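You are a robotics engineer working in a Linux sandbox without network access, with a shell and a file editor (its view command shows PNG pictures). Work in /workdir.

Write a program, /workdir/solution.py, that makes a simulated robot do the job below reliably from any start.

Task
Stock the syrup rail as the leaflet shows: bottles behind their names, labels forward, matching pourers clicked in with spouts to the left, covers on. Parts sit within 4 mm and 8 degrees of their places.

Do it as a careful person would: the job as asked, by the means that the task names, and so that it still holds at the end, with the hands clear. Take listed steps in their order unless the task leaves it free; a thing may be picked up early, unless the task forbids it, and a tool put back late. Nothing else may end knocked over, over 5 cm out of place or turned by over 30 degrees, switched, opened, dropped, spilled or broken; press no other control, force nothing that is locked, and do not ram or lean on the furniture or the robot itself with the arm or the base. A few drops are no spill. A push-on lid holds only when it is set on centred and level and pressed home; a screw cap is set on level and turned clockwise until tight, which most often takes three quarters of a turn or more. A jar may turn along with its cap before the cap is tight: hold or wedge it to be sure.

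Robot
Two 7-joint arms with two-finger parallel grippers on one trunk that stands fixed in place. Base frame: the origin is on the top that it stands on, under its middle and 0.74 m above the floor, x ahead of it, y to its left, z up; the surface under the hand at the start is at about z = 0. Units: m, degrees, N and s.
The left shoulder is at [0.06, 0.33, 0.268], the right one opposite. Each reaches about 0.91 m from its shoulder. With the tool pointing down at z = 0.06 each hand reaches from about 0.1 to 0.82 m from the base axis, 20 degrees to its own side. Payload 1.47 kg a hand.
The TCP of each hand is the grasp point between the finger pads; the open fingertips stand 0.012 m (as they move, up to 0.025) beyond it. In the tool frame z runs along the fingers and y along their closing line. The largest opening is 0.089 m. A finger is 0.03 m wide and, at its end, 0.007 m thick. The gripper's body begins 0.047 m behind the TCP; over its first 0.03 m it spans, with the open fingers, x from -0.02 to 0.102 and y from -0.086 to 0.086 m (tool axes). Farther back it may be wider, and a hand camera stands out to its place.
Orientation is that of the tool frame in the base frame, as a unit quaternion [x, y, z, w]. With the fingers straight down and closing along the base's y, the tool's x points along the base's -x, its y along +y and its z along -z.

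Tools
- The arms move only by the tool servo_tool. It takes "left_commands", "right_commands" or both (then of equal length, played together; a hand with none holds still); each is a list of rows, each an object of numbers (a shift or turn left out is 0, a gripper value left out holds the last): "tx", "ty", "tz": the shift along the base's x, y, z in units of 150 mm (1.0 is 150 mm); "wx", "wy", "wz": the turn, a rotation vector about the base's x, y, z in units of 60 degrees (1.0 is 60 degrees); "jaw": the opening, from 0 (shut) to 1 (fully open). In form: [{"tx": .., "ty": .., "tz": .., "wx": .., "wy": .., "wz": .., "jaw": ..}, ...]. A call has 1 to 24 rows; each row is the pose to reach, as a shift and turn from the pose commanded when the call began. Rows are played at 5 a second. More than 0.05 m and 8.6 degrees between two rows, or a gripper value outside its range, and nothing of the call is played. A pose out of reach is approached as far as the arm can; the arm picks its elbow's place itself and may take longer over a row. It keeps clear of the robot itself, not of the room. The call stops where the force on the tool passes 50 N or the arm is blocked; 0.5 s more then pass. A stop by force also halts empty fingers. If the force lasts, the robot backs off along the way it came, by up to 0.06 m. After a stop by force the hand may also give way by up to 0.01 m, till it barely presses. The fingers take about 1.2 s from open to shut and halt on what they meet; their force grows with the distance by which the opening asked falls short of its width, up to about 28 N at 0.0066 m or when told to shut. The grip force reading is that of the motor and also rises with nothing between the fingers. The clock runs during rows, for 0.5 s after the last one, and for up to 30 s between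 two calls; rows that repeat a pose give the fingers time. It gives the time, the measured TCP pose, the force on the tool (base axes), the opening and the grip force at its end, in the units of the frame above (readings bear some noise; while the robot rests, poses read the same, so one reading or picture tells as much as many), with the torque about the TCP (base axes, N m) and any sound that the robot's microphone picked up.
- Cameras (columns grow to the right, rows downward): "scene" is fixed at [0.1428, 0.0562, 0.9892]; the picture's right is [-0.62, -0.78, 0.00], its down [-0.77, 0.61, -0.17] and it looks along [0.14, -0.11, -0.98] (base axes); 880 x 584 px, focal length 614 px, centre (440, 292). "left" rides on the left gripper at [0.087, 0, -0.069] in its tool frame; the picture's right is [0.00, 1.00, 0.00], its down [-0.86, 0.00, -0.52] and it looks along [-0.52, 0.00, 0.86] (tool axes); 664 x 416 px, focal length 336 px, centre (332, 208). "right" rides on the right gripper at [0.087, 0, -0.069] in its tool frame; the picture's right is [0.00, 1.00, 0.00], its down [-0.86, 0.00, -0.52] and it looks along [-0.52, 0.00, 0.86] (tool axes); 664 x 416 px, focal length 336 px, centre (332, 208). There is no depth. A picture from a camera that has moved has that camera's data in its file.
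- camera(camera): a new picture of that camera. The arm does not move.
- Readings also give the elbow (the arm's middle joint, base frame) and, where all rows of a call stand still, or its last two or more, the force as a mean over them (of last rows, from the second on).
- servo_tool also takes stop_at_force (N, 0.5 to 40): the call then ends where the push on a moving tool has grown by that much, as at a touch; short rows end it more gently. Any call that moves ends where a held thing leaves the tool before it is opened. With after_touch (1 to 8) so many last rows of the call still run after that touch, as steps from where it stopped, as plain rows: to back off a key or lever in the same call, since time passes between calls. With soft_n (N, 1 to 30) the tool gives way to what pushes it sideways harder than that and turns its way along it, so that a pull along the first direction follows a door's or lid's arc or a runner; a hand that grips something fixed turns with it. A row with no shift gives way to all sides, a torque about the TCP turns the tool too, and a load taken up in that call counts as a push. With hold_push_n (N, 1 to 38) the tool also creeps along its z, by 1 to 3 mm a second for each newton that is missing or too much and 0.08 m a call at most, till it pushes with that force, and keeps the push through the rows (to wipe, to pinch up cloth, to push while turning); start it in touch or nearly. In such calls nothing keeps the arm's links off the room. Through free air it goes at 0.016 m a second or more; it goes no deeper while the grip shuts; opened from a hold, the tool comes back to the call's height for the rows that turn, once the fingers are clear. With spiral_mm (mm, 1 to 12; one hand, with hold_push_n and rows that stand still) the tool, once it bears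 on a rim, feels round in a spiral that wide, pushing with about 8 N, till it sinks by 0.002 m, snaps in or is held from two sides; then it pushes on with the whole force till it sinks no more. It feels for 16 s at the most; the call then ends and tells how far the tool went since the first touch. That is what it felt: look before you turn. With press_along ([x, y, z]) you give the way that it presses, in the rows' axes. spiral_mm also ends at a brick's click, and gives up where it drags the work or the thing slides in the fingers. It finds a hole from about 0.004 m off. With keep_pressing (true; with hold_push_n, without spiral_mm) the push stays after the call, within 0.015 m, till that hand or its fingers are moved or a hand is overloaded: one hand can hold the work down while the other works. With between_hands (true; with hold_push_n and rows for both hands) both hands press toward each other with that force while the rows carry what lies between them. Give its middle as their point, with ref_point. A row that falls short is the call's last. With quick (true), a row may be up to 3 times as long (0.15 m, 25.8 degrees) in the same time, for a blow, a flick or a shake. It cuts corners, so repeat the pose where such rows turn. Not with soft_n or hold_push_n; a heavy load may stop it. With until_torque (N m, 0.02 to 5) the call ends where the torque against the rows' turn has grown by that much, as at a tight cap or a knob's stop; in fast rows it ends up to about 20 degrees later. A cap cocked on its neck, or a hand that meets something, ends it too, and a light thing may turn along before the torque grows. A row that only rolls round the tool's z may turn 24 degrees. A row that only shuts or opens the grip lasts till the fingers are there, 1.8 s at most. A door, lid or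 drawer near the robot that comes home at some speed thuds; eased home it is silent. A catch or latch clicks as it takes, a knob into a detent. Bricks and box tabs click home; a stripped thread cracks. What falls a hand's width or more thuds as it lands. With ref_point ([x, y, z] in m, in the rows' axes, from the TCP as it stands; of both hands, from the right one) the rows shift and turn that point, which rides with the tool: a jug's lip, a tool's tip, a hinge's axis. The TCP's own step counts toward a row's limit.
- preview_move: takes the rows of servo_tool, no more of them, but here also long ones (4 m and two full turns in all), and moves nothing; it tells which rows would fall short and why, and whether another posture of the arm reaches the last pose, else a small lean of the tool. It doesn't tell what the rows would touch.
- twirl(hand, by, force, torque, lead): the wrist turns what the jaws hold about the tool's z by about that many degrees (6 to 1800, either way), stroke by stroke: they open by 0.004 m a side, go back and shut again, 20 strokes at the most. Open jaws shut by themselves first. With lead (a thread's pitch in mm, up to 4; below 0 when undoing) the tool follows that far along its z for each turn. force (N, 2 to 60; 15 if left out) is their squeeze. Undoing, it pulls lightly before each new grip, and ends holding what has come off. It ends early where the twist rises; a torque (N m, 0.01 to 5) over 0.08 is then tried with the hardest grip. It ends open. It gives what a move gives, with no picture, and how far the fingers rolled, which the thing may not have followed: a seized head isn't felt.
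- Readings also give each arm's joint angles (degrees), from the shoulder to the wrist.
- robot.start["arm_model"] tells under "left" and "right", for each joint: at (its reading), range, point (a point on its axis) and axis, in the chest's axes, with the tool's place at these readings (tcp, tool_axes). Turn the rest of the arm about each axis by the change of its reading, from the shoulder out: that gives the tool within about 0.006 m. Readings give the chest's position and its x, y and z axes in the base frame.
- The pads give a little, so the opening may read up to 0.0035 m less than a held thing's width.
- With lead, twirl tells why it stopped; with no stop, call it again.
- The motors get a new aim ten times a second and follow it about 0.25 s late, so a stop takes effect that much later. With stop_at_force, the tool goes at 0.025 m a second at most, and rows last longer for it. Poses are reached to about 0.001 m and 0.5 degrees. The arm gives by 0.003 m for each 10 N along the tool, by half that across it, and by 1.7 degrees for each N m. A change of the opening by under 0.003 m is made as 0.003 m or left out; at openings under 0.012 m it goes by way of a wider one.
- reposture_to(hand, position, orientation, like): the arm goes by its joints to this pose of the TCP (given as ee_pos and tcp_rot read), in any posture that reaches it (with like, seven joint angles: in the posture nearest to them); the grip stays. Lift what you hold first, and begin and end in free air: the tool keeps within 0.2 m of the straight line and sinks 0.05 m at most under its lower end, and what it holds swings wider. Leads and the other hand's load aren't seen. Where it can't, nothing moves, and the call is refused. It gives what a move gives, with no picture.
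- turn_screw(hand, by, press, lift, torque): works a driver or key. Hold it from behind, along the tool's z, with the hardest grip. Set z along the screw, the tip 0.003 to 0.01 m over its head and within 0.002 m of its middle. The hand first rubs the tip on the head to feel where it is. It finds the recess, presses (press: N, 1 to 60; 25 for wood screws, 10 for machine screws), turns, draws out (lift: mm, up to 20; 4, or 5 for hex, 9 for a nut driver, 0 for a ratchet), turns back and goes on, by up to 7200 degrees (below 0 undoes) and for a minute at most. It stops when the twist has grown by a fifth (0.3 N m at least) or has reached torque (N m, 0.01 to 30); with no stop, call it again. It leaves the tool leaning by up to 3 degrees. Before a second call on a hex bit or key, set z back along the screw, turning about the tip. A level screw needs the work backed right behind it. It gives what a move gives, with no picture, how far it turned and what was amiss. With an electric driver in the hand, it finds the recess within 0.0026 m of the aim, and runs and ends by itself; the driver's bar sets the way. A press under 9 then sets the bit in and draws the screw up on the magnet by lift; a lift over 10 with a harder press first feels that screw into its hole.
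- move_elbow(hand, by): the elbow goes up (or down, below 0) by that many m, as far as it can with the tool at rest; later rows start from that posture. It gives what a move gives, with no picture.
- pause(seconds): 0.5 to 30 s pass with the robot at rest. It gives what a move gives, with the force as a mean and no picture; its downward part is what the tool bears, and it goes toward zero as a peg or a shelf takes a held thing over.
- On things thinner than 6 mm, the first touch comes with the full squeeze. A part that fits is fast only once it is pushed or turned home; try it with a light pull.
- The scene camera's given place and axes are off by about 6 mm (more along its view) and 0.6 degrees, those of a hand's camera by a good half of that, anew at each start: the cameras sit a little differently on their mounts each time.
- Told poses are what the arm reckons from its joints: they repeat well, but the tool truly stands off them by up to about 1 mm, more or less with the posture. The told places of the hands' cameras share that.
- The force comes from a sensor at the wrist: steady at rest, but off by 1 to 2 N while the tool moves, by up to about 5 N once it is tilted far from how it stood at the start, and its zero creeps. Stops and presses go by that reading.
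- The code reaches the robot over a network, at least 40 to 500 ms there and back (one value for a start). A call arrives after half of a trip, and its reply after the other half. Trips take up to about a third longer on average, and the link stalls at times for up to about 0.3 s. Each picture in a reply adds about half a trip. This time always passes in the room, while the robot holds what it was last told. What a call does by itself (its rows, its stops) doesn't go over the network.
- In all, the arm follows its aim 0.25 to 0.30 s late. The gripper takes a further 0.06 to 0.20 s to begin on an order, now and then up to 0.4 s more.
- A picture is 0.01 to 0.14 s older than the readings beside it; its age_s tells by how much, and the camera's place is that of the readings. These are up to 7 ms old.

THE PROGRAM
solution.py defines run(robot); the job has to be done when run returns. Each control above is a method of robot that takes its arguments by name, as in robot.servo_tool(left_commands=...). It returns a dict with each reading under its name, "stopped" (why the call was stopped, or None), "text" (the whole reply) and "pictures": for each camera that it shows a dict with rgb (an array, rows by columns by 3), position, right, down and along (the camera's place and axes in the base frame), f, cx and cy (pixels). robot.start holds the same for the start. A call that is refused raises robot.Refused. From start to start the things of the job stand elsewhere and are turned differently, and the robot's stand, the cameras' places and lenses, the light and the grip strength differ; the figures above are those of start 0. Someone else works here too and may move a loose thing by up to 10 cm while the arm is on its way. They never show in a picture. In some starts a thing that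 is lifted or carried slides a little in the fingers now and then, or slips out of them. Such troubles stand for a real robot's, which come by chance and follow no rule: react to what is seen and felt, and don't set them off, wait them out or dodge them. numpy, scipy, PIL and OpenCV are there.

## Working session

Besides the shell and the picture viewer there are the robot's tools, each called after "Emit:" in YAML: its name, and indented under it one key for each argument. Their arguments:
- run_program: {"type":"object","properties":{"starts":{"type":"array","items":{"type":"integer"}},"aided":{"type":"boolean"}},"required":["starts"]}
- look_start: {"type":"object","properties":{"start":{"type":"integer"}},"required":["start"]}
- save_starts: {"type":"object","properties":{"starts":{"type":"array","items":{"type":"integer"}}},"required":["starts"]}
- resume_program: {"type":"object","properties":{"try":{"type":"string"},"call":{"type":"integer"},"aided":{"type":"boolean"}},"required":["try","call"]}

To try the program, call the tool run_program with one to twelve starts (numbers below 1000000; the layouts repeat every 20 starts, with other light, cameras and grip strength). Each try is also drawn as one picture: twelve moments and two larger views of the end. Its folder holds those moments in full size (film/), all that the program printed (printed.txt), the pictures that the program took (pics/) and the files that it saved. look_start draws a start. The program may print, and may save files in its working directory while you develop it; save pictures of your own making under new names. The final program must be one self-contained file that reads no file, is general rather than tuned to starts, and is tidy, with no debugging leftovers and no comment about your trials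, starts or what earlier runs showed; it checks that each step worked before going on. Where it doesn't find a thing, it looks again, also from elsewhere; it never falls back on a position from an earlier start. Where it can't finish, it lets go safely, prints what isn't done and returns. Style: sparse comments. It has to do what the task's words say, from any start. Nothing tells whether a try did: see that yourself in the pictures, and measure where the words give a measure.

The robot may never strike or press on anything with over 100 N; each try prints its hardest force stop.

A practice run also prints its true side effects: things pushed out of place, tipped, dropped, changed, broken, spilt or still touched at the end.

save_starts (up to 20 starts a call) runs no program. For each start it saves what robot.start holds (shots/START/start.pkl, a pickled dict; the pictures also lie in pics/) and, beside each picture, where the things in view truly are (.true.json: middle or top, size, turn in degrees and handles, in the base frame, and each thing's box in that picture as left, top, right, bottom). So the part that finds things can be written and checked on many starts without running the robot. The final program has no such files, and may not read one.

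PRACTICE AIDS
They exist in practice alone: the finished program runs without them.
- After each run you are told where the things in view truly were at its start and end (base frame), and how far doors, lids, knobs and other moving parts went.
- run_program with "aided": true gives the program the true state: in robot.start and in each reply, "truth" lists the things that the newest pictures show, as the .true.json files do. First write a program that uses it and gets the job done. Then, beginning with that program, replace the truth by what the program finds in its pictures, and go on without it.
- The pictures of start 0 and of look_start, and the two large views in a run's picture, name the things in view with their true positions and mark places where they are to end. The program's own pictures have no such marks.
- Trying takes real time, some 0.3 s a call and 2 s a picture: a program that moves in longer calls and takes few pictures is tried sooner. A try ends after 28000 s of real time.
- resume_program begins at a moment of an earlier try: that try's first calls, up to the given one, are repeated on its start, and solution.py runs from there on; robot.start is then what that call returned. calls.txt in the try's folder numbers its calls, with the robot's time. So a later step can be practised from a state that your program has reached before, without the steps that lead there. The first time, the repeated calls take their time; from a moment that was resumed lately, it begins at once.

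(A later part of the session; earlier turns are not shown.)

```bash
cd /workdir && cat src/v2.py && cat src/a_motion.py && cat src/probe2.py
```

```text
def spout_outline(view, foot, angles):
    """Edges of a pourer's bent tube, its tip and its vent pin, for one spout bearing or many."""
    out = unit(np.asarray(angles, float))[..., None, :]
    bend, tip = foot + 0.0515 * UP, foot + 0.0683 * UP + 0.0094 * out
    along = (tip - bend) / np.linalg.norm(tip - bend, axis=-1, keepdims=True)
    shares = np.linspace(0.2, 0.95, 12)[:, None]
    spine = bend + (tip - bend) * shares
    across = np.cross(along, view.position - spine)
    across *= (0.003 - 0.0007 * shares) / np.linalg.norm(across, axis=-1, keepdims=True)
    ring = np.arange(0.0, 360, 30)
    curves = [(spine + across, along), (spine - across, along),
              arc(tip, 0.0022, ring), arc(foot + 0.0376 * UP - 0.0079 * out, 0.0012, ring)]
    return tuple(np.concatenate([np.broadcast_to(curve[k], spine.shape) for curve in curves], axis=-2) for k in (0, 1))


def spout_bearing(views, foot, around=0.0, reach=180.0):
    """Where a pourer's spout points, and how well that fits."""
    angles = around + np.arange(-reach, reach, 2.0)
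    scores = np.mean([view.agreement(*spout_outline(view, foot, angles)).mean(axis=-1) for view in views], axis=0)

    def curves(view, value):
        return joined([outline(POURER, view, value[:3], 15), spout_outline(view, value[:3], value[3] * 6000)])

    guess = [*foot, angles[np.argmax(scores)] / 6000]
    value = snap(views, curves, guess, (2, 1.5, 1.5), prior=np.array([500, 500, 3000, 1]))
    return float(wrap(value[3] * 6000)), float(scores.max())


def label_bearing(views, foot):
    """Where a bottle's label faces, and how many of its two ends were seen.

    The label is a pale field in a strongly coloured frame.
    """
    step, half = 0.5, 58.5
    angles = np.arange(0, 360, step)
    heights = np.r_[0.0512, np.linspace(0.0565, 0.0715, 9), 0.0772]
    points = foot + 0.0252 * unit(angles) + heights[:, None, None] * UP

    def shifted(values, by):
        return np.roll(values, -round(by / step), axis=-1)

    def contrast(a, b):
        return (a - b) / (a + b + 10)

    field, ends, slopes = np.zeros(len(angles)), np.zeros((2, len(angles))), np.zeros(len(angles))
    for view in views:
        facing = abs(wrap(angles - bearing(view.position - foot)))
        weight = ramp(-facing, -62, -42) * view.shows(points).all(axis=0)
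        pale = view.sample(view.image, view.pixels(points)).min(axis=-1)
        inner = np.percentile(pale[1:-1], 75, axis=0)
        framed = ramp(contrast(inner, np.maximum(pale[0], pale[-1])), 0.08, 0.22)
        field += weight * (framed - 0.4)
        band = pale[1:-1].mean(axis=0)
        for k, side in enumerate((-1, 1)):
            inside, border = shifted(band, -side * 3), shifted(band, side * 2.5)
            ending = shifted(framed, -side * 6) * (1 - shifted(framed, side * 6))
            ends[k] += shifted(weight * ending * ramp(contrast(inside, border), 0.05, 0.25), side * half)
            slopes += shifted(weight * contrast(shifted(band, -side), shifted(band, side)), side * half)
    covered = sum(shifted(field, by) for by in np.arange(-half, half, step)) * step
    best = np.argmax(covered + 15 * ends.sum(axis=0))
    near = (best + np.arange(-10, 11)) % len(angles)
    seen = int((ends[:, near].max(axis=1) > 0.4).sum())
    if seen:
        return float(wrap(angles[near[np.argmax(slopes[near])]])), seen
    likely = np.exp((covered - covered.max()) / 4)
    return bearing(likely @ unit(angles)), 0
import numpy as np, cv2, pickle
from scipy.optimize import least_squares
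from scipy.spatial.transform import Rotation
OUT=open('log.txt','w')
import builtins
def print(*a): builtins.print(*a,file=OUT,flush=True)
np.set_printoptions(suppress=True,precision=4,linewidth=200)
FULL_OPENING = 0.0888
SHOULDER = {'left': np.array([0.06, 0.33]), 'right': np.array([0.06, -0.33])}
def wrap(a): return (a + 180.0) % 360.0 - 180.0
def unit(a): return np.array([np.cos(np.radians(a)), np.sin(np.radians(a)), 0.0])
def bearing(v): return float(np.degrees(np.arctan2(v[1], v[0])))
def tool_axes(heading, tilt=0.0):
    x, z = unit(heading), np.array([0.0, 0.0, -1.0])
    return np.column_stack([x, np.cross(z, x), z]) @ Rotation.from_euler('y', -tilt, degrees=True).as_matrix()

class Arm:
    def __init__(self, robot, side):
        self.robot, self.side = robot, side
        self.sign = 1 if side == 'left' else -1
        self.read(robot.start)
        self.resync()
    def read(self, reply):
        s = self.side
        self.reply = reply
        self.pos = np.array(reply[s + '_ee_pos'], float)
        self.axes = Rotation.from_quat(reply[s + '_tcp_rot']).as_matrix()
        self.joints = np.array(reply[s + '_joint angles'], float)
        self.width = reply[s + '_grip_width']
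        self.elbow=np.array(reply[s+'_elbow']); self.far=max(getattr(self,'far',0),abs(self.elbow[1]))
        self.force = np.array(reply[s + '_force'], float)
        return reply
    def resync(self):
        self.aim, self.aim_axes = self.pos.copy(), self.axes.copy()
        heading = bearing(self.axes[:, 1]) + 90
        near = self.outward(self.pos) + self.sign * self.joints[6]
        self.heading = near + wrap(heading - near)
        self.tilt = float(np.degrees(np.arctan2(-self.axes[:, 2] @ unit(heading), -self.axes[2, 2])))
    def outward(self, p): return bearing(np.asarray(p)[:2] - SHOULDER[self.side])
    def twist(self, p, heading): return wrap(heading - self.outward(p))
    def row(self, p, axes):
        shift = (p - self.aim) / 0.15
        turn = Rotation.from_matrix(axes @ self.aim_axes.T).as_rotvec(degrees=True) / 60
        return dict(zip(('tx', 'ty', 'tz', 'wx', 'wy', 'wz'), map(float, [*shift, *turn])))
    def move(self, p, heading=None, tilt=0.0, opening=None, step=0.04, turn=8.0, pressing=False, **options):
        p = np.array(p, float)
        heading = self.heading if heading is None else self.outward(p) + self.twist(p, heading)
        a, b = np.r_[self.aim, self.heading, self.tilt], np.r_[p, heading, tilt]
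        n = max(1, int(np.ceil(max(np.linalg.norm((b - a)[:3]) / step, np.linalg.norm((b - a)[3:]) / turn))))
        shares = np.arange(1, n + 1) / n
        if n > 2 and not options:
            shares = np.r_[0.4 / n, (np.arange(1, n + 1) - 0.0) [:-1] / n, 1 - 0.4 / n, 1]
        for i in range(0, len(shares), 22):
            part = [a + (b - a) * s for s in shares[i:i + 22]]
            rows = [self.row(q[:3], tool_axes(q[3], q[4])) for q in part]
            if opening is not None:
                rows = [dict(r, jaw=opening / FULL_OPENING) for r in rows]
            reply = self.read(self.robot.servo_tool(**{self.side + '_commands': rows}, **options))
            if reply['stopped'] or not pressing and np.linalg.norm(self.pos-part[-1][:3])>.004:
                if not reply['stopped']: print('SHORT',p,heading,self.pos,[l for l in reply['text'].split('\n') if 'short' in l],list(reply)[17:])
                elif 'as much as' not in reply['stopped']: print('STOPPED',reply['stopped'])
                self.resync()
                return reply
            self.aim, self.heading, self.tilt = part[-1][:3], part[-1][3], part[-1][4]
            self.aim_axes = tool_axes(self.heading, self.tilt)
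        return reply
    def jaws(self, opening):
        return self.read(self.robot.servo_tool(**{self.side + '_commands': [{'jaw': opening / FULL_OPENING}]}))
    def preview(self, p, heading):
        heading = self.outward(p) + self.twist(p, heading)
        a, b = np.r_[self.aim, self.heading, self.tilt], np.r_[p, heading, 0]
        rows = [self.row(q[:3], tool_axes(q[3], q[4])) for q in [a + (b - a) * s for s in (.5,1)]]
        return self.robot.preview_move(**{self.side + '_commands': rows})

def hand_spheres(opening):
    w = opening / 2
    s = [(0, 0, -0.09, 0.045), (0.087, 0, -0.069, 0.023)]
    for k in (-1, 1):
        s += [(0, k * (w + 0.015), -0.028, 0.018), (0, k * (w + 0.024), -0.06, 0.02)]
        for x in (-0.009, 0.009):
            s += [(x, k * (w + 0.003), 0.018, 0.007), (x, k * (w + 0.006), -0.005, 0.009)]
    return np.array(s)
def clearance(p, heading, opening, posts):
    s = hand_spheres(opening)
    c = np.asarray(p) + s[:, :3] @ tool_axes(heading).T
    posts = np.array(posts)
    side = np.linalg.norm(c[:, None, :2] - posts[None, :, :2], axis=2) - posts[:, 2]
    over = c[:, 2:] - posts[:, 3]
    gap = np.where((side > 0) | (over > 0), np.hypot(np.maximum(side, 0), np.maximum(over, 0)), np.maximum(side, over))
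    return float((gap - s[:, 3:]).min())
def fk(model,q):
    p=np.array(model['tcp']); A=np.array(model['tool_axes']).T
    for j in range(6,-1,-1):
        ax=np.array(model['axis'][j]); ax/=np.linalg.norm(ax); o=np.array(model['point'][j])
        R=Rotation.from_rotvec(ax*np.radians(q[j]-model['at'][j])).as_matrix(); p=o+R@(p-o); A=R@A
    return p+[0,0,.268],A
def prev(a,way):
    pts=[np.r_[a.aim,a.heading,a.tilt]]+[np.r_[p,a.outward(p)+a.twist(p,h),t] for p,h,t in way]
    rows=[]
    for u,v in zip(pts,pts[1:]):
        n=24//len(way)
        for s in np.arange(1,n+1)/n:
            q=u+(v-u)*s; rows.append(a.row(q[:3],tool_axes(q[3],q[4])))
    t=a.robot.preview_move(left_commands=rows)['text']
    return ' ok  ' if 'every row' in t else (' arm ' if 'other arm' in t else ' self' if 'itself' in t or 'own' in t else ' ??? ')
def run(robot):
    L,R=Arm(robot,'left'),Arm(robot,'right')
    p=[.52,-.27,.38]
    R.move(p,R.heading+R.outward(p)-R.outward(R.aim),opening=.02) if abs(R.twist(R.aim,R.heading))<178 else 0; print(R.joints,R.elbow,R.heading)
    R.read(robot.move_elbow(hand='right',by=.25)); print(R.joints,R.elbow)
    q=[95,4,-87,50,0,45,0]
    p,A=fk(robot.start['arm_model']['right'],q); print(p,A[:,2])
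    try:
        r=R.read(robot.reposture_to(hand='right',position=list(p),orientation=list(Rotation.from_matrix(A).as_quat()),like=q)); print('rep',R.joints,R.elbow,r['stopped'],r['time'])
    except robot.Refused as e: print(e)
    robot.camera(camera='scene')
    L.move([*L.aim[:2],.38]);L.move([.30,-.05,.3],270,opening=.046)
    for p in [(.192,-.235,.151),(.18,-.26,.151)]:
        print(p,''.join(prev(L,[((p[0],p[1],.23),h,0),(p,h,0)]) for h in range(0,360,30)))
    for p in [(.26,-.365,.063),(.33,-.365,.063),(.38,-.365,.063),(.22,-.40,.063),(.38,-.44,.063)]:
        for t in (0,10,20,30):
            print(p,t,''.join(prev(L,[((p[0],p[1]+.05,.28),h,t),((p[0],p[1],.14),h,t),(p,h,t)]) for h in (-125,-95,-65,-35,-5)))
    for p,t in (((.33,-.30,.28),20),((.33,-.365,.16),20),((.33,-.365,.11),20),((.33,-.30,.28),20),((.35,-.21,.285),20),((.35,0,.285),20)):
        L.move(p,-65,t); print(p,t,L.joints,L.elbow,L.pos); robot.camera(camera='left'); robot.camera(camera='scene')
```

```bash
cd /workdir && cat src/a_aided.py && cat dsx.py && cat ds.py && ls runs | head -50
```

```text
class View:
    def __init__(s,pic,mount=np.zeros(6)):
        s.rgb=pic['rgb']; s.img=cv2.GaussianBlur(pic['rgb'].astype(np.float32),(0,0),0.7)
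        A=np.column_stack([pic['right'],pic['down'],pic['along']]); u,_,v=np.linalg.svd(A); s.A0=u@v
        s.c0=np.array(pic['position'],float); s.f=pic['f']; s.pp=np.array([pic['cx']-.5,pic['cy']-.5]); s.set(mount)
    def set(s,m):
        s.A=s.A0@Rotation.from_rotvec(m[3:6]).as_matrix(); s.c=s.c0+s.A0@m[:3]
    def px(s,X):
        Y=(np.asarray(X)-s.c)@s.A
        return s.pp+s.f*Y[...,:2]/Y[...,2:]
    def sample(s,uv):
        uv=np.asarray(uv,np.float32)
        return cv2.remap(s.img,uv[...,0],uv[...,1],cv2.INTER_LINEAR,borderMode=cv2.BORDER_REPLICATE)
    def edges(s,X,T,w):
        p=s.px(X); t=s.px(X+1e-4*T)-p; t/=np.linalg.norm(t,axis=1,keepdims=True); n=np.stack([-t[:,1],t[:,0]],1)
        o=np.arange(-w-1,w+1.01,.5)
        prof=sum(s.sample(p[:,None]+n[:,None]*o[None,:,None]+k*t[:,None]) for k in (-1,0,1))/3
        g=np.linalg.norm(prof[:,2:]-prof[:,:-2],axis=2); o=o[1:-1]
        i=np.argmax(g[:,1:-1],1)+1; r=np.arange(len(p)); a,b,c=g[r,i-1],g[r,i],g[r,i+1]
        d=o[i]+.25*(a-c)/np.minimum(a-2*b+c,-1e-6)
        h,W=s.rgb.shape[:2]
        ok=(b>6)&(b>=a)&(b>=c)&(p[:,0]>4)&(p[:,0]<W-5)&(p[:,1]>4)&(p[:,1]<h-5)
        return p+n*d[:,None],n,ok
def circle(c,r,n=48):
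    a=np.arange(n)*2*np.pi/n; z=np.zeros(n)
    return np.array(c)+r*np.stack([np.cos(a),np.sin(a),z],1),np.stack([-np.sin(a),np.cos(a),z],1)
def line(a,b,n):
    a,b=np.array(a,float),np.array(b,float); t=(np.arange(n)+.5)/n
    return a+(b-a)*t[:,None],np.tile((b-a)/np.linalg.norm(b-a),(n,1))
def cat(L): return np.vstack([l[0] for l in L]),np.vstack([l[1] for l in L])
def calib(pics,x,y):
    V=[View(p) for p in pics]
    def model(p):
        x,y=p; z=.062;L=.2922;W=.0679
        C=[(x-W/2,y-L/2,z),(x+W/2,y-L/2,z),(x+W/2,y+L/2,z),(x-W/2,y+L/2,z)]
        return cat([circle((x,y+.07*k,z),.0259) for k in (-1.5,-.5,.5,1.5)]+[line(C[i],C[(i+1)%4],[14,50][i%2]) for i in range(4)])
    p=np.r_[np.zeros(6),x,y]
    for w in (10,6,4,2,2):
        X,T=model(p[6:]); obs=[v.edges(X,T,w) for v in V]
        def res(p):
            X,_=model(p[6:]); out=[]
            for v,(q,n,ok) in zip(V,obs):
                v.set(p[:6]); out.append(((v.px(X)-q)*n).sum(1)[ok])
            return np.concatenate(out)
        p=least_squares(res,p,loss='cauchy',f_scale=w/5,x_scale=1e-3).x; r=res(p)
    print('calib',p[:3]*1e3,np.degrees(p[3:6]),(p[6:]-[x,y])*1e3,np.median(abs(r)))
    return p[:6],np.r_[p[6:]-[x,y],0]
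LOG=[]
class Job:
    def __init__(s,robot):
        s.robot=robot; s.arms={h:Arm(robot,h) for h in SHOULDER}; s.bias={}; s.mount={}; s.things={}; s.prev=None
    def see(s,truth):
        for t in truth:
            n=t['name']
            if n=='dust cover': continue
            s.things[n]=t
        s.truth=truth
    def shot(s,a,tag,what=None):
        r=s.robot.camera(camera=a.side if a else 'scene'); s.see(r['truth'])
        pic=list(r['pictures'].values())[0]
        LOG.append(dict(tag=tag,what=what,side=a.side if a else 'scene',pic={k:v for k,v in pic.items() if k!='rgb'},truth=r['truth'],pos=a.pos if a else None,axes=a.axes if a else None,width=a.width if a else None))
        return pic
    def note(s,a,tag,name,r=None):
        r=r or a.reply
        L=[t for t in r['truth'] if t['name']==name]
        t=min(L,key=lambda t:np.linalg.norm(np.array(t['centre'])-a.pos)) if L else None
        ex=[l[:70] for l in r['text'].split('\n') if not l.startswith(('left','right','chest','time'))]
        rel=t and np.round((np.array(t['centre'])+s.bias[a.side]-a.pos)@a.axes*1e3,1)
        print(f"{a.reply['time']:6.1f} {tag:8s} {name.replace('small ','')[:9]:9s}",'w',a.width,'F',a.force[2],'rel',rel,'ryaw',t and round(wrap(t['yaw']-bearing(a.axes[:,0]))),'tilt',t and t['tilt'],t and t['centre'],[x for x in ex if 'force on the tool ch' not in x])
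        return t
    def park(s,a,first=False):
        a.move([*a.aim[:2],max(a.aim[2],.33)])
        p=[.53,-.38,.37] if a.side=='right' else [.30,.39,.38]
        a.move(p,0,opening=.02); print('park',a.side,a.joints,a.elbow)
        if first:
            q=a.joints.copy()
            try:
                a.read(s.robot.reposture_to(hand=a.side,position=p,orientation=list(Rotation.from_matrix(tool_axes(0)).as_quat()),like=[100,0,-106,95,0,85,-6])); a.resync()
            except s.robot.Refused as e: print('refused',e)
            print('park',a.side,q,a.joints,a.reply['time'])
    def posts(s,skip):
        P=[(.06,.33,.09,.4),(.06,-.33,.09,.4),(.02,0,.06,1)]
        rx,ry=s.rail[:2]
        P+=[(rx,ry+k,.038,.062) for k in np.linspace(-.12,.12,9)]+[(rx,ry-10.45,10,1),(rx+10.14,ry,10,.07),(rx+10.18,ry,10,.15),(rx+10.22,ry,10,.27)]
        for t in list(s.things.values())+s.covers:
            c=t['centre']; z0,z1=t['foot_top_z']
            if np.hypot(c[0]-skip[0],c[1]-skip[1])<.012: continue
            if 'bottle' in t['name']: P+=[(*c[:2],.025,z1-.035),(*c[:2],.014,z1)]
            elif t['name'].endswith('pourer'): P+=[(*c[:2],.018,z0+.03),(*c[:2],.0125,z1)]
            elif 'cover' in t['name']: P+=[(*c[:2],.0175,z1)]
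        return P
    def choose(s,a,p,opening,want,p2=None,delta=None):
        C=[]; P=s.posts(p)
        for d in np.arange(-180,180,5):
            h=want+d
            if abs(a.twist(p,h))>155: continue
            if p2 is not None and abs(a.twist(p2,h+delta))>155: continue
            c=clearance(p,h,opening,P); sc=min(c,.008)*1e3*30-abs(d)
            C.append((sc,h,c,d))
        C.sort(reverse=True); bad=[]
        for best in C:
            if any(abs(wrap(best[1]-b))<20 for b in bad): continue
            if all('every row' in a.preview(np.array(p)+[0,0,dz],best[1]+dh)['text'] for dz,dh in ((0,0),(.05,0),(.07,-70*np.sign(a.twist(p,best[1]))),(.06,-35*np.sign(a.twist(p,best[1]))))): break
            bad.append(best[1])
        print('   choose',np.round(best,3),bad); return best[1]
    def calibrate(s,a):
        pics=[]; r=s.rail
        for h,dx,z in ((0,0,.29),(-90*a.sign,0,.31),(-170*a.sign,.02,.27)):
            a.move([r[0]+dx,r[1],z],h,opening=.0888); pics.append(s.shot(a,'cal'))
        s.mount[a.side],s.bias[a.side]=calib(pics,*r[:2])
    def place(s,name,a): return np.array(s.things[name]['centre'])+s.bias[a.side]
    def bottle(s,name,k):
        a=s.arms['left']; hole=s.rail+s.bias['left']+[0,.07*k,0]
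        a.move([*a.aim[:2],.25]); a.move([s.rail[0]-.08,s.rail[1],.33],185,opening=.0888); s.shot(a,'over')
        for attempt in range(3):
            c=s.place(name,a); lab=s.things[name]['yaw']-90; z=s.things[name]['foot_top_z'][1]
            h=s.choose(a,[*c[:2],z+.003],.046,lab+40,hole,180-lab)
            h2=h-70 if a.twist(c,h)>0 else h+70
            a.move([*c[:2],z+.07],h2,opening=.07); s.shot(a,'b_hover',name); s.note(a,'hover',name)
            a.move([*c[:2],z+.045],h,opening=.046); s.shot(a,'b_hover',name); s.note(a,'hover',name)
            if np.linalg.norm(s.place(name,a)-c)>.002: print('MOVED'); continue
            a.move([*c[:2],z+.003],step=.01,stop_at_force=6); s.shot(a,'b_around',name); s.note(a,'around',name)
            if np.linalg.norm(s.place(name,a)-c)>.002: print('MOVED LATE'); a.move([*c[:2],z+.05]); continue
            break
        a.jaws(0); s.note(a,'grip',name)
        a.move([*c[:2],z+.07],step=.02); s.shot(a,'b_held',name); s.note(a,'lift',name)
        via=np.array([hole[0]-.07,hole[1],z+.07])
        a.move([c[0]+.06,c[1],z+.07],step=.02)
        a.move(via,h+180-lab,step=.025); s.note(a,'via',name)
        a.move([*hole[:2],z+.07],step=.02); s.shot(a,'b_held',name); t=s.note(a,'above',name)
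        if a.width<.02: print('LOST'); s.shot(None,'lost'); return False
        d=(hole-s.place(name,a))[:2]
        a.move([*(a.aim[:2]+d),.145],step=.01,stop_at_force=6); s.note(a,'in',name)
        a.jaws(.046); a.move([*hole[:2],.215]); s.note(a,'out',name)
        for hh in (225,160):
            a.move([*hole[:2],.205],hh); s.shot(a,'b_rail',name)
        return True
    def pourer(s,name,bottle):
        a=s.arms['left']
        a.move([*a.aim[:2],.26]); c=s.place(name,a); a.move([c[0],c[1]-.02,.26],-90,opening=.0888); s.shot(a,'p_over')
        for attempt in range(3):
            c=s.place(name,a); sp=s.things[name]['yaw']+180; m=s.place(bottle,a); z=s.things[name]['foot_top_z'][0]+.0465
            h=s.choose(a,[*c[:2],z],.038,sp+180,m,90-sp)
            h2=h-80 if a.twist(c,h)>0 else h+80
            a.move([*c[:2],.19],h2,opening=.06)
            a.move([*c[:2],z+.085],h2); s.shot(a,'p_hover',name); s.note(a,'hover',name)
            a.move([*c[:2],z+.085],h)
            a.move([*c[:2],z+.06],h,opening=.038); s.shot(a,'p_hover',name); s.note(a,'hover',name)
            if np.linalg.norm(s.place(name,a)-c)>.002: print('MOVED'); continue
            a.move([*c[:2],z],step=.01,stop_at_force=4); s.shot(a,'p_around',name); s.note(a,'around',name)
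            if np.linalg.norm(s.place(name,a)-c)>.002: print('MOVED LATE'); a.move([*c[:2],z+.1]); continue
            break
        a.jaws(0); s.note(a,'grip',name)
        a.move([*c[:2],z+.03],step=.015); s.shot(a,'p_held',name); s.note(a,'lift',name)
        a.move([*c[:2],.265],step=.03); s.note(a,'up',name)
        a.move([*m[:2],.265],h+90-sp,step=.03); s.note(a,'via',name)
        a.move([*m[:2],.23]); s.shot(a,'p_held',name); s.note(a,'above',name)
        if a.width<.02: print('LOST'); s.shot(None,'lost'); return False
        d=(s.place(bottle,a)-s.place(name,a))[:2]
        a.move([*(a.aim[:2]+d),.175],step=.01,stop_at_force=5); s.note(a,'in',name)
        xy=a.pos[:2].copy(); f0=a.force[2]; F=[]
        for i in range(20):
            r=a.move(a.aim+[*(xy-a.pos[:2])*(i>0),-.003 if i<1 else -.0012],pressing=True); F.append((round(a.force[2]-f0),round(a.pos[2]*1e3,1)))
            if 'snap' in r['text'] or a.force[2]-f0>43 or r['stopped']: break
        print('   press',name,[(int(x),float(y)) for x,y in F],a.force[:2]); s.note(a,'pressed',name)
        a.move([*xy,a.pos[2]],pressing=True); s.note(a,'eased',name)
        a.jaws(.04); a.move([*m[:2],.255]); s.note(a,'out',name); s.shot(a,'p_rail',name)
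        a.move([*m[:2],.255],200); s.shot(a,'p_rail',name)
        return True
    def cover(s,pourer):
        a=s.arms['right']; name='dust cover'
        a.move([*a.aim[:2],.29]); a.move([s.rail[0]-.06,s.rail[1]-.22,.27],90,opening=.0888); s.shot(a,'c_over')
        def loose(): return [t for t in s.truth if t['name']==name and t['centre'][2]<.1]
        for attempt in range(3):
            if not loose(): a.move([s.rail[0]-.06,s.rail[1]-.22,.35],20,opening=.0888); s.shot(a,'c_over')
            s.covers=loose(); t=min(s.covers,key=lambda t:t['centre'][1]); c=np.array(t['centre'])+s.bias['right']; z=t['foot_top_z'][1]-.003
            h=s.choose(a,[*c[:2],z],.046,45)
            h2=h-70 if a.twist(c,h)>0 else h+70
            a.move([*c[:2],.20],h2,opening=.07); s.shot(a,'c_hover',name); s.note(a,'hover',name)
            a.move([*c[:2],.20],h)
            a.move([*c[:2],z+.05],h,opening=.046); s.shot(a,'c_hover',name); t=s.note(a,'hover',name,dict(a.reply,truth=s.truth))
            if np.linalg.norm(t['centre']+s.bias['right']-c)>.002: print('MOVED'); a.move([*c[:2],.27]); s.shot(a,'c_over'); continue
            a.move([*c[:2],z],step=.01,stop_at_force=4); s.shot(a,'c_around',name); t=s.note(a,'around',name,dict(a.reply,truth=s.truth))
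            if np.linalg.norm(t['centre']+s.bias['right']-c)>.002: print('MOVED LATE'); a.move([*c[:2],.27]); s.shot(a,'c_over'); continue
            break
        a.jaws(0); s.note(a,'grip',name)
        a.move([*c[:2],z+.02],step=.015); s.shot(a,'c_held',name); s.note(a,'lift',name)
        m=s.place(pourer,a)
        a.move([*c[:2],.285],step=.03); s.note(a,'up',name)
        a.move([*m[:2],.285],0,step=.03); s.shot(a,'c_held',name); t=s.note(a,'above',name)
        if a.width<.02: print('LOST'); s.shot(None,'lost'); return False
        d=(s.place(pourer,a)-t['centre']-s.bias['right'])[:2]
        a.move([*(a.aim[:2]+d),.20],step=.01,stop_at_force=4); s.note(a,'on',name)
        a.jaws(.046); a.move([*m[:2],.265]); s.shot(a,'c_rail',name); s.note(a,'out',name)
        return True
def run(robot):
    j=Job(robot); j.covers=[]
    try:
        L,R=j.arms['left'],j.arms['right']
        j.park(R,True); L.move([*L.aim[:2],.40]); L.move([.4,.2,.4],-60)
        j.see(robot.start['truth']); j.shot(None,'scene')
        L.move([.38,-.06,.40],0,opening=.0888); j.shot(L,'first'); j.rail=np.array(j.things['syrup rail']['centre'])
        j.calibrate(L)
        names=[('small honey bottle','yellow pourer',1.5),('small grenadine bottle','red pourer',.5),('small mint bottle','green pourer',-.5),('small violet bottle','purple pourer',-1.5)]
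        for b,p,k in names:
            if not j.bottle(b,k): return
        for b,p,k in names:
            if not j.pourer(p,b): return
        j.park(L)
        R.read(robot.reposture_to(hand='right',position=[.33,-.33,.38],orientation=list(Rotation.from_matrix(tool_axes(0)).as_quat()),like=[0,-40,0,125,0,95,0])); R.resync(); print('park back',R.joints,R.reply['stopped'])
        j.calibrate(R)
        for b,p,k in names:
            if not j.cover(p): return
        j.park(R); j.shot(None,'scene')
    finally:
        print('elbows',[a.far for a in j.arms.values()])
        pickle.dump(dict(log=LOG,mount=j.mount,bias=j.bias),open('log.pkl','wb'))
from ds import *
import cv2,time
exec(open('src/v1.py').read())
import os
if os.path.exists('src/v2.py'): exec(open('src/v2.py').read())
RUNS=['008_start3','008_start8','009_start1','009_start2','011_start28','011_start43','011_start9','011_start20','011_start11','011_start25']
ALL=[]
for r in RUNS:
    try: ALL+=load_run('runs/'+r)
    except Exception as e: print(r,e)
def tr(e,name=None):
    name=name or e['what'] or 'dust cover'; L=[t for t in e['truth'] if t['name']==name]
    if not L: return None
    return min(L,key=lambda t:np.linalg.norm(np.array(t['centre'])-e['pos']))
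def foot(e,t):
    return np.array([*t['centre'][:2],t['foot_top_z'][0]])+e['bias']
def view(e): return View(pic(e),e['mount'])
def crop(v,c,s,k,pts=None):
    u,w=v.pixels(c); M=np.array([[k,0,s*k/2-u*k],[0,k,s*k/2-w*k]])
    im=np.uint8(np.clip(cv2.warpAffine(v.image,M,(int(s*k),int(s*k)),flags=cv2.INTER_CUBIC),0,255))
    if pts is not None:
        for p in v.pixels(pts)@M[:,:2].T+M[:,2]: cv2.circle(im,(int(round(p[0])),int(round(p[1]))),1,(255,0,255),-1)
    return im
def groups(tags):
    G=[];cur=[]
    for e in ALL:
        if e['tag'] in tags and (not cur or (cur[-1]['what'],cur[-1]['run'])==(e['what'],e['run'])): cur.append(e)
        else:
            if cur: G.append(cur)
            cur=[e] if e['tag'] in tags else []
    return G
import pickle,glob,numpy as np
from PIL import Image
np.set_printoptions(suppress=True,precision=3,linewidth=200)
def load_run(d):
    D=pickle.load(open(d+'/log.pkl','rb'))
    F=[f for f in sorted(glob.glob(d+'/pics/*.png'),key=lambda f:int(f.split('/')[-1].split('_')[0])) if not f.split('/')[-1].startswith('000')]
    assert len(F)==len(D['log']),(len(F),len(D['log']))
    for f,e in zip(F,D['log']): e['file']=f; e['run']=d; e['mount']=D['mount'].get(e['side'],np.zeros(6)); e['bias']=D['bias'].get(e['side'],np.zeros(3))
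    return D['log']
def pic(e): return dict(e['pic'],rgb=np.array(Image.open(e['file']).convert('RGB')))
def sheet(ims,n,path,k=1):
    import cv2
    ims=[cv2.resize(i,None,fx=k,fy=k,interpolation=cv2.INTER_AREA if k<1 else cv2.INTER_CUBIC) if k!=1 else i for i in ims]
    H=max(i.shape[0] for i in ims);W=max(i.shape[1] for i in ims)
    ims=[np.pad(i,((0,H-i.shape[0]),(0,W-i.shape[1]),(0,0))) for i in ims]
    ims+=[np.zeros_like(ims[0])]*(-len(ims)%n)
    Image.fromarray(np.vstack([np.hstack(ims[i:i+n]) for i in range(0,len(ims),n)])).save(path)
002_start1
003_start0
004_start0
005_start3
006_start3
007_start13
008_start3
008_start8
009_start1
009_start2
009_start8
010_start1
011_start11
011_start20
011_start25
011_start28
011_start43
011_start9
012_start1
012_start8
013_start0
013_start1
013_start13
013_start4
```

View /workdir/start0/pics/000_scene.png

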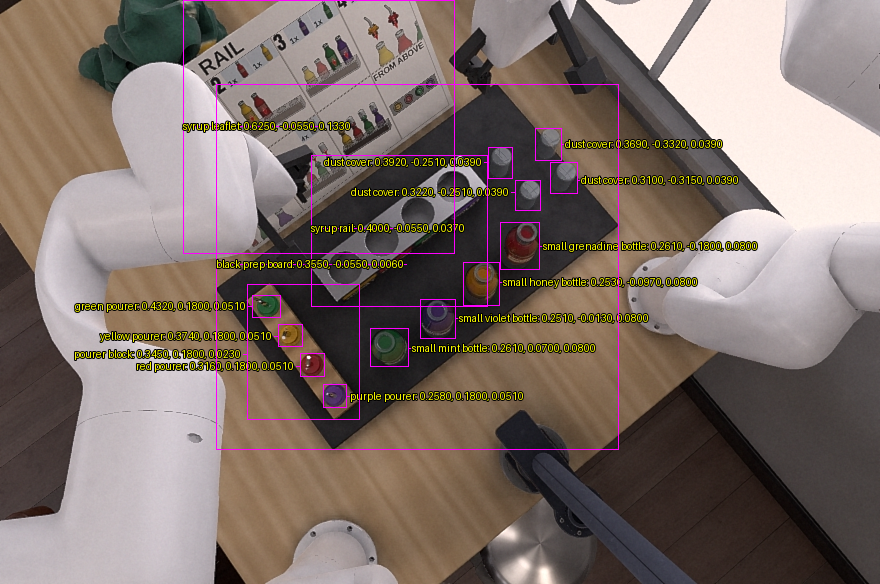

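```bash
cd /workdir && ls runs/011_start28 && cat runs/011_start28/log.txt | cut -c1-220 | head -120; ls runs/011_start28/pics | head -5; cat runs/011_start28/calls.txt | tail -3
```

```text
calls.txt
film
film.png
log.pkl
log.txt
pics
printed.txt
solution.py
park right [-31.8  -0.4  25.7  94.    0.1  86.4  -5.9] [ 0.1099 -0.3341  0.561 ]
park right [-31.8  -0.4  25.7  94.    0.1  86.4  -5.9] [ 91.5   2.9 -99.7  94.1   3.   86.6  -8.5] 10.6
calib [-2.2513  5.3376 -6.2225] [0.0653 0.2175 0.113 ] [0.2291 0.7984] 0.29324256308321656
   choose [ 240.    -100.       0.045    0.   ] []
  37.3 hover    honey bot w 0.0699 F -0.2 rel [  0.7   1.  137.7] ryaw -20 tilt 0 [0.203, -0.147, 0.08] []
  40.3 hover    honey bot w 0.0459 F -0.1 rel [  0.7   0.6 113. ] ryaw 50 tilt 0 [0.203, -0.147, 0.08] []
  42.9 around   honey bot w 0.0459 F -0.2 rel [ 0.6 -0.1 71.1] ryaw 50 tilt 0 [0.203, -0.147, 0.08] []
  44.9 grip     honey bot w 0.0267 F 0.2 rel [ 0.7 -0.1 70.8] ryaw 50 tilt 0 [0.203, -0.147, 0.08] []
  46.8 lift     honey bot w 0.0267 F -3.6 rel [ 0.8 -0.1 71. ] ryaw 50 tilt 0 [0.203, -0.147, 0.147] []
  50.9 via      honey bot w 0.0267 F -3.4 rel [ 1.1 -0.3 70.8] ryaw 50 tilt 0 [0.279, -0.001, 0.147] []
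  52.7 above    honey bot w 0.0267 F -3.5 rel [ 0.6  0.7 71.1] ryaw 50 tilt 0 [0.349, 0.0, 0.147] []
  56.4 in       honey bot w 0.0267 F -2.6 rel [ 0.5  0.8 70.5] ryaw 50 tilt 0 [0.35, 0.0, 0.088] []
  58.7 out      honey bot w 0.0464 F -1.0 rel [  0.   -0.7 126.9] ryaw 50 tilt 0 [0.35, 0.0, 0.088] []
   choose [ 120.     -28.       0.013 -120.   ] [np.float64(77.0), np.float64(57.0), np.float64(142.0), np.float64(37.0), np.float64(162.0)]
  70.6 hover    grenadine w 0.0699 F -0.1 rel [  1.4  -1.3 138.2] ryaw -120 tilt 0 [0.192, -0.235, 0.08] []
  73.7 hover    grenadine w 0.0459 F -0.1 rel [  1.    0.2 113. ] ryaw 170 tilt 0 [0.192, -0.235, 0.08] []
  76.2 around   grenadine w 0.0459 F -0.1 rel [ 0.5  0.2 71. ] ryaw 170 tilt 0 [0.192, -0.235, 0.08] []
  77.9 grip     grenadine w 0.0267 F 0.0 rel [ 0.5  0.1 71.3] ryaw 170 tilt 0 [0.192, -0.235, 0.08] []
  79.7 lift     grenadine w 0.0267 F -3.6 rel [ 0.1 -0.4 71.3] ryaw 170 tilt 0 [0.192, -0.234, 0.147] []
  85.8 via      grenadine w 0.0267 F -3.6 rel [ 1.3  0.4 71.3] ryaw 170 tilt 1 [0.281, -0.068, 0.147] []
  87.7 above    grenadine w 0.0267 F -3.7 rel [ 1.1  0.8 70.6] ryaw 170 tilt 1 [0.351, -0.068, 0.147] []
  91.3 in       grenadine w 0.0267 F -2.3 rel [ 1.6 -0.  71.1] ryaw 170 tilt 0 [0.349, -0.07, 0.088] []
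  93.7 out      grenadine w 0.0464 F -0.6 rel [  0.7  -0.3 127.1] ryaw 170 tilt 0 [0.349, -0.069, 0.088] []
   choose [ 240.    -125.       0.039    0.   ] []
 112.4 hover    mint bott w 0.0699 F -0.4 rel [ -0.4   0.4 138.4] ryaw -20 tilt 0 [0.211, 0.02, 0.08] []
 115.4 hover    mint bott w 0.0459 F -0.3 rel [  0.4  -0.1 113.1] ryaw 50 tilt 0 [0.211, 0.02, 0.08] []
 118.0 around   mint bott w 0.0459 F -0.1 rel [ 0.5 -0.4 71. ] ryaw 50 tilt 0 [0.211, 0.02, 0.08] []
 119.6 grip     mint bott w 0.0267 F 0.1 rel [ 0.3 -0.5 70.8] ryaw 50 tilt 0 [0.211, 0.02, 0.08] []
 121.5 lift     mint bott w 0.0267 F -3.8 rel [ 0.6  0.  70.3] ryaw 50 tilt 0 [0.211, 0.02, 0.148] []
 125.8 via      mint bott w 0.0267 F -3.5 rel [ 0.4  0.7 70.9] ryaw 50 tilt 1 [0.279, -0.14, 0.147] []
 127.6 above    mint bott w 0.0267 F -3.6 rel [ 0.3  0.5 71. ] ryaw 50 tilt 0 [0.35, -0.14, 0.147] []
 131.3 in       mint bott w 0.0267 F -2.7 rel [ 0.6  0.9 70.7] ryaw 50 tilt 0 [0.349, -0.14, 0.088] []
 133.6 out      mint bott w 0.0464 F -0.6 rel [  1.7   0.3 126.9] ryaw 50 tilt 0 [0.349, -0.14, 0.088] []
   choose [ 240.    -190.       0.024    0.   ] []
 143.7 hover    violet bo w 0.0699 F -0.3 rel [  1.3  -0.6 138.1] ryaw -20 tilt 0 [0.201, -0.063, 0.08] []
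 146.8 hover    violet bo w 0.0459 F 0.0 rel [ -0.5  -0.7 112.9] ryaw 50 tilt 0 [0.201, -0.063, 0.08] []
 149.3 around   violet bo w 0.0459 F -0.3 rel [-0.3 -0.6 71.1] ryaw 50 tilt 0 [0.201, -0.063, 0.08] []
 151.0 grip     violet bo w 0.0267 F 0.1 rel [ 0.   0.4 71.1] ryaw 50 tilt 0 [0.201, -0.062, 0.08] []
 152.8 lift     violet bo w 0.0267 F -3.6 rel [-0.2  0.6 70.7] ryaw 50 tilt 0 [0.201, -0.062, 0.148] []
 157.1 via      violet bo w 0.0267 F -3.8 rel [-1.1  0.7 71.8] ryaw 45 tilt 0 [0.281, -0.208, 0.146] []
 159.0 above    violet bo w 0.0267 F -3.9 rel [-0.4  0.5 71.5] ryaw 45 tilt 0 [0.35, -0.209, 0.146] []
 162.6 in       violet bo w 0.0267 F -1.9 rel [-1.2  0.8 71.4] ryaw 45 tilt 0 [0.35, -0.209, 0.088] []
 165.1 out      violet bo w 0.0464 F -0.5 rel [ -0.9   0.1 126. ] ryaw 45 tilt 0 [0.35, -0.209, 0.088] []
   choose [240.   340.     0.02   0.  ] []
 177.0 hover    yellow po w 0.0599 F -0.7 rel [ 0.5 -0.1 96.3] ryaw 80 tilt 0 [0.324, 0.13, 0.051] []
 181.7 hover    yellow po w 0.0381 F -0.3 rel [ 0.1 -0.1 71.7] ryaw 0 tilt 0 [0.324, 0.13, 0.051] []
 184.9 around   yellow po w 0.0381 F -0.3 rel [ 0.1  0.1 11.4] ryaw 0 tilt 0 [0.324, 0.13, 0.051] []
 186.6 grip     yellow po w 0.0267 F 0.1 rel [-0.2 -0.8 11.6] ryaw 0 tilt 0 [0.324, 0.131, 0.051] []
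 187.6 lift     yellow po w 0.0267 F -0.3 rel [-0.6 -0.8 11.8] ryaw 0 tilt 0 [0.324, 0.131, 0.081] []
 190.1 up       yellow po w 0.0267 F -0.7 rel [-0.5 -1.  11.7] ryaw 0 tilt 0 [0.324, 0.131, 0.254] []
 192.9 via      yellow po w 0.0267 F -0.4 rel [-0.2 -0.3 12.2] ryaw 0 tilt 0 [0.351, 0.0, 0.253] []
 193.8 above    yellow po w 0.0267 F -0.9 rel [-0.4 -0.1 11.9] ryaw 0 tilt 0 [0.35, 0.0, 0.218] []
 196.8 in       yellow po w 0.0267 F 0.8 rel [-1.3  0.3 12. ] ryaw 0 tilt 0 [0.35, 0.0, 0.174] []
   press yellow pourer [(5, 185.9), (6, 185.7), (8, 185.7), (10, 185.6), (14, 185.6), (15, 185.5), (16, 185.5), (18, 185.4), (20, 185.3), (21, 184.6)] [-1.  -0.4]
 205.4 pressed  yellow po w 0.0267 F 21.5 rel [-0.3 -0.4 11.6] ryaw 0 tilt 0 [0.351, -0.001, 0.173] ['heard: snap']
 206.3 eased    yellow po w 0.0267 F 0.4 rel [-0.9 -0.5 11.8] ryaw 0 tilt 0 [0.351, 0.0, 0.173] []
 208.6 out      yellow po w 0.0397 F -0.6 rel [ 1.1 -0.7 81.1] ryaw 0 tilt 0 [0.35, 0.0, 0.173] []
   choose [185.    525.      0.022  55.   ] []
 219.1 hover    red poure w 0.0599 F -0.4 rel [ 0.7 -1.  96.4] ryaw -135 tilt 0 [0.266, 0.13, 0.051] []
 223.2 hover    red poure w 0.0381 F -0.5 rel [-0.1 -0.4 71.2] ryaw -55 tilt 0 [0.266, 0.13, 0.051] []
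 226.5 around   red poure w 0.0375 F -0.3 rel [-0.7 -0.5 11. ] ryaw -55 tilt 0 [0.266, 0.13, 0.051] []
 228.1 grip     red poure w 0.0265 F -0.2 rel [-0.3  0.5 11.2] ryaw -56 tilt 0 [0.266, 0.131, 0.051] []
 229.2 lift     red poure w 0.0265 F -0.5 rel [-0.4  0.4 11.7] ryaw -56 tilt 0 [0.266, 0.131, 0.081] []
 231.6 up       red poure w 0.0265 F -0.6 rel [-0.2  0.3 11. ] ryaw -56 tilt 0 [0.266, 0.131, 0.254] []
 237.5 via      red poure w 0.0265 F -0.8 rel [-0.5 -0.4 13.1] ryaw -56 tilt 0 [0.349, -0.068, 0.252] []
 238.4 above    red poure w 0.0265 F -1.3 rel [-0.4 -0.6 12.5] ryaw -56 tilt 0 [0.348, -0.068, 0.217] []
 241.3 in       red poure w 0.0265 F 0.2 rel [-0.5 -0.9 13.2] ryaw -56 tilt 0 [0.35, -0.069, 0.174] []
   press red pourer [(5, 186.9), (7, 186.9), (8, 186.8), (10, 186.8), (13, 186.7), (15, 186.6), (17, 186.6), (19, 186.5), (19, 185.7)] [-2.7 -0.1]
 249.1 pressed  red poure w 0.0265 F 19.2 rel [-0.5 -0.4 12.7] ryaw -56 tilt 0 [0.35, -0.07, 0.173] ['heard: snap']
 249.9 eased    red poure w 0.0265 F 0.5 rel [-0.7 -1.1 12.9] ryaw -56 tilt 0 [0.35, -0.069, 0.173] []
 252.3 out      red poure w 0.0405 F -0.4 rel [ 0.4 -0.2 82.4] ryaw -56 tilt 0 [0.349, -0.069, 0.173] []
   choose [240.   210.     0.05   0.  ] []
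 264.1 hover    green pou w 0.0597 F -0.3 rel [ 0.2 -0.1 96.2] ryaw -80 tilt 0 [0.382, 0.13, 0.051] []
 268.8 hover    green pou w 0.0375 F -0.2 rel [-0.1 -0.4 71.5] ryaw 0 tilt 0 [0.382, 0.13, 0.051] []
 272.0 around   green pou w 0.0375 F -0.2 rel [-0.4 -0.5 11.4] ryaw 0 tilt 0 [0.382, 0.13, 0.051] []
 273.7 grip     green pou w 0.0267 F -0.3 rel [-0.8  0.4 11.3] ryaw 0 tilt 0 [0.382, 0.131, 0.051] []
 274.7 lift     green pou w 0.0267 F -0.5 rel [ 0.   0.5 12. ] ryaw 0 tilt 0 [0.382, 0.131, 0.081] []
 277.2 up       green pou w 0.0267 F -0.5 rel [-0.5  0.8 11.1] ryaw 0 tilt 0 [0.381, 0.131, 0.254] []
 280.3 via      green pou w 0.0267 F -0.5 rel [-0.3 -0.2 11.5] ryaw 0 tilt 0 [0.349, -0.14, 0.253] []
 281.2 above    green pou w 0.0267 F -0.6 rel [-0.8 -0.2 11.7] ryaw 0 tilt 0 [0.349, -0.139, 0.218] []
 284.2 in       green pou w 0.0267 F 0.3 rel [-0.7  0.2 11.9] ryaw 0 tilt 0 [0.349, -0.14, 0.174] []
   press green pourer [(5, 185.8), (6, 185.7), (8, 185.7), (9, 185.6), (13, 185.5), (15, 185.5), (16, 185.5), (17, 185.4), (19, 185.4), (21, 185.3), (22, 185.3), (26, 185.2), (26, 184.3)] [-2.8  2.5]
 295.4 pressed  green pou w 0.0267 F 26.5 rel [-0.4 -0.5 11.3] ryaw 0 tilt 0 [0.35, -0.14, 0.173] ['heard: snap']
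 296.2 eased    green pou w 0.0267 F -0.2 rel [-0.4  0.1 11.5] ryaw 0 tilt 0 [0.349, -0.14, 0.173] []
 298.7 out      green pou w 0.0397 F -0.3 rel [-0.5 -0.6 81.9] ryaw 0 tilt 0 [0.349, -0.14, 0.173] []
   choose [240.    400.      0.095   0.   ] []
 309.8 hover    purple po w 0.0597 F -0.5 rel [ 0.9 -0.4 95.8] ryaw 80 tilt 0 [0.208, 0.13, 0.051] []
 314.5 hover    purple po w 0.0375 F -0.4 rel [ 0.1 -0.1 71.3] ryaw 0 tilt 0 [0.208, 0.13, 0.051] []
 317.7 around   purple po w 0.0375 F -0.3 rel [-0.3  0.5 11.1] ryaw 0 tilt 0 [0.208, 0.13, 0.051] []
 319.1 grip     purple po w 0.0267 F -0.3 rel [-0.4 -0.8 11.1] ryaw 0 tilt 0 [0.207, 0.131, 0.051] []
 320.2 lift     purple po w 0.0267 F -0.6 rel [-0.4 -0.6 11.4] ryaw 0 tilt 0 [0.207, 0.13, 0.081] []
 322.6 up       purple po w 0.0267 F -0.5 rel [-0.1 -0.  11.4] ryaw 0 tilt 0 [0.207, 0.13, 0.253] []
 327.1 via      purple po w 0.0267 F -0.6 rel [-1.3  0.3 11.4] ryaw 0 tilt 0 [0.349, -0.209, 0.253] []
 328.2 above    purple po w 0.0267 F -0.1 rel [-1.4 -0.3 11.9] ryaw 0 tilt 0 [0.35, -0.209, 0.218] []
 331.2 in       purple po w 0.0267 F 0.7 rel [-0.8  0.3 11.9] ryaw 0 tilt 0 [0.349, -0.21, 0.174] []
   press purple pourer [(4, 185.7), (5, 185.7), (6, 185.7), (7, 185.7), (10, 185.6), (11, 185.6), (12, 185.5), (14, 185.5), (15, 185.5), (16, 185.5), (19, 185.4), (20, 185.4), (21, 185.1), (23, 185.1), (24, 185.0), (26, 
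 346.0 pressed  purple po w 0.0267 F 27.6 rel [-1.  -0.5 11.1] ryaw 0 tilt 0 [0.35, -0.21, 0.173] ['heard: snap']
 346.8 eased    purple po w 0.0267 F 2.2 rel [-1.3 -0.1 11.3] ryaw 0 tilt 0 [0.35, -0.21, 0.173] []
 349.1 out      purple po w 0.0397 F -0.3 rel [-0.6 -0.  81.5] ryaw 0 tilt 0 [0.35, -0.209, 0.173] []
park left [-134.    55.8  150.7  125.8  -24.7  105.2   21.9] [-0.072   0.5041  0.4699]
park back [ 40.3 -16.  -45.2 109.9   2.7  89.5  -5.3] stopped (right hand): the arm was blocked; the commanded pose is now the measured one
elbows [np.float64(0.525), np.float64(0.3879)]
000_left.json
000_left.png
000_right.json
000_right.png
000_scene.json
302 353.4 s servo_tool
303 358.5 s servo_tool
304 361.3 s reposture_to
```

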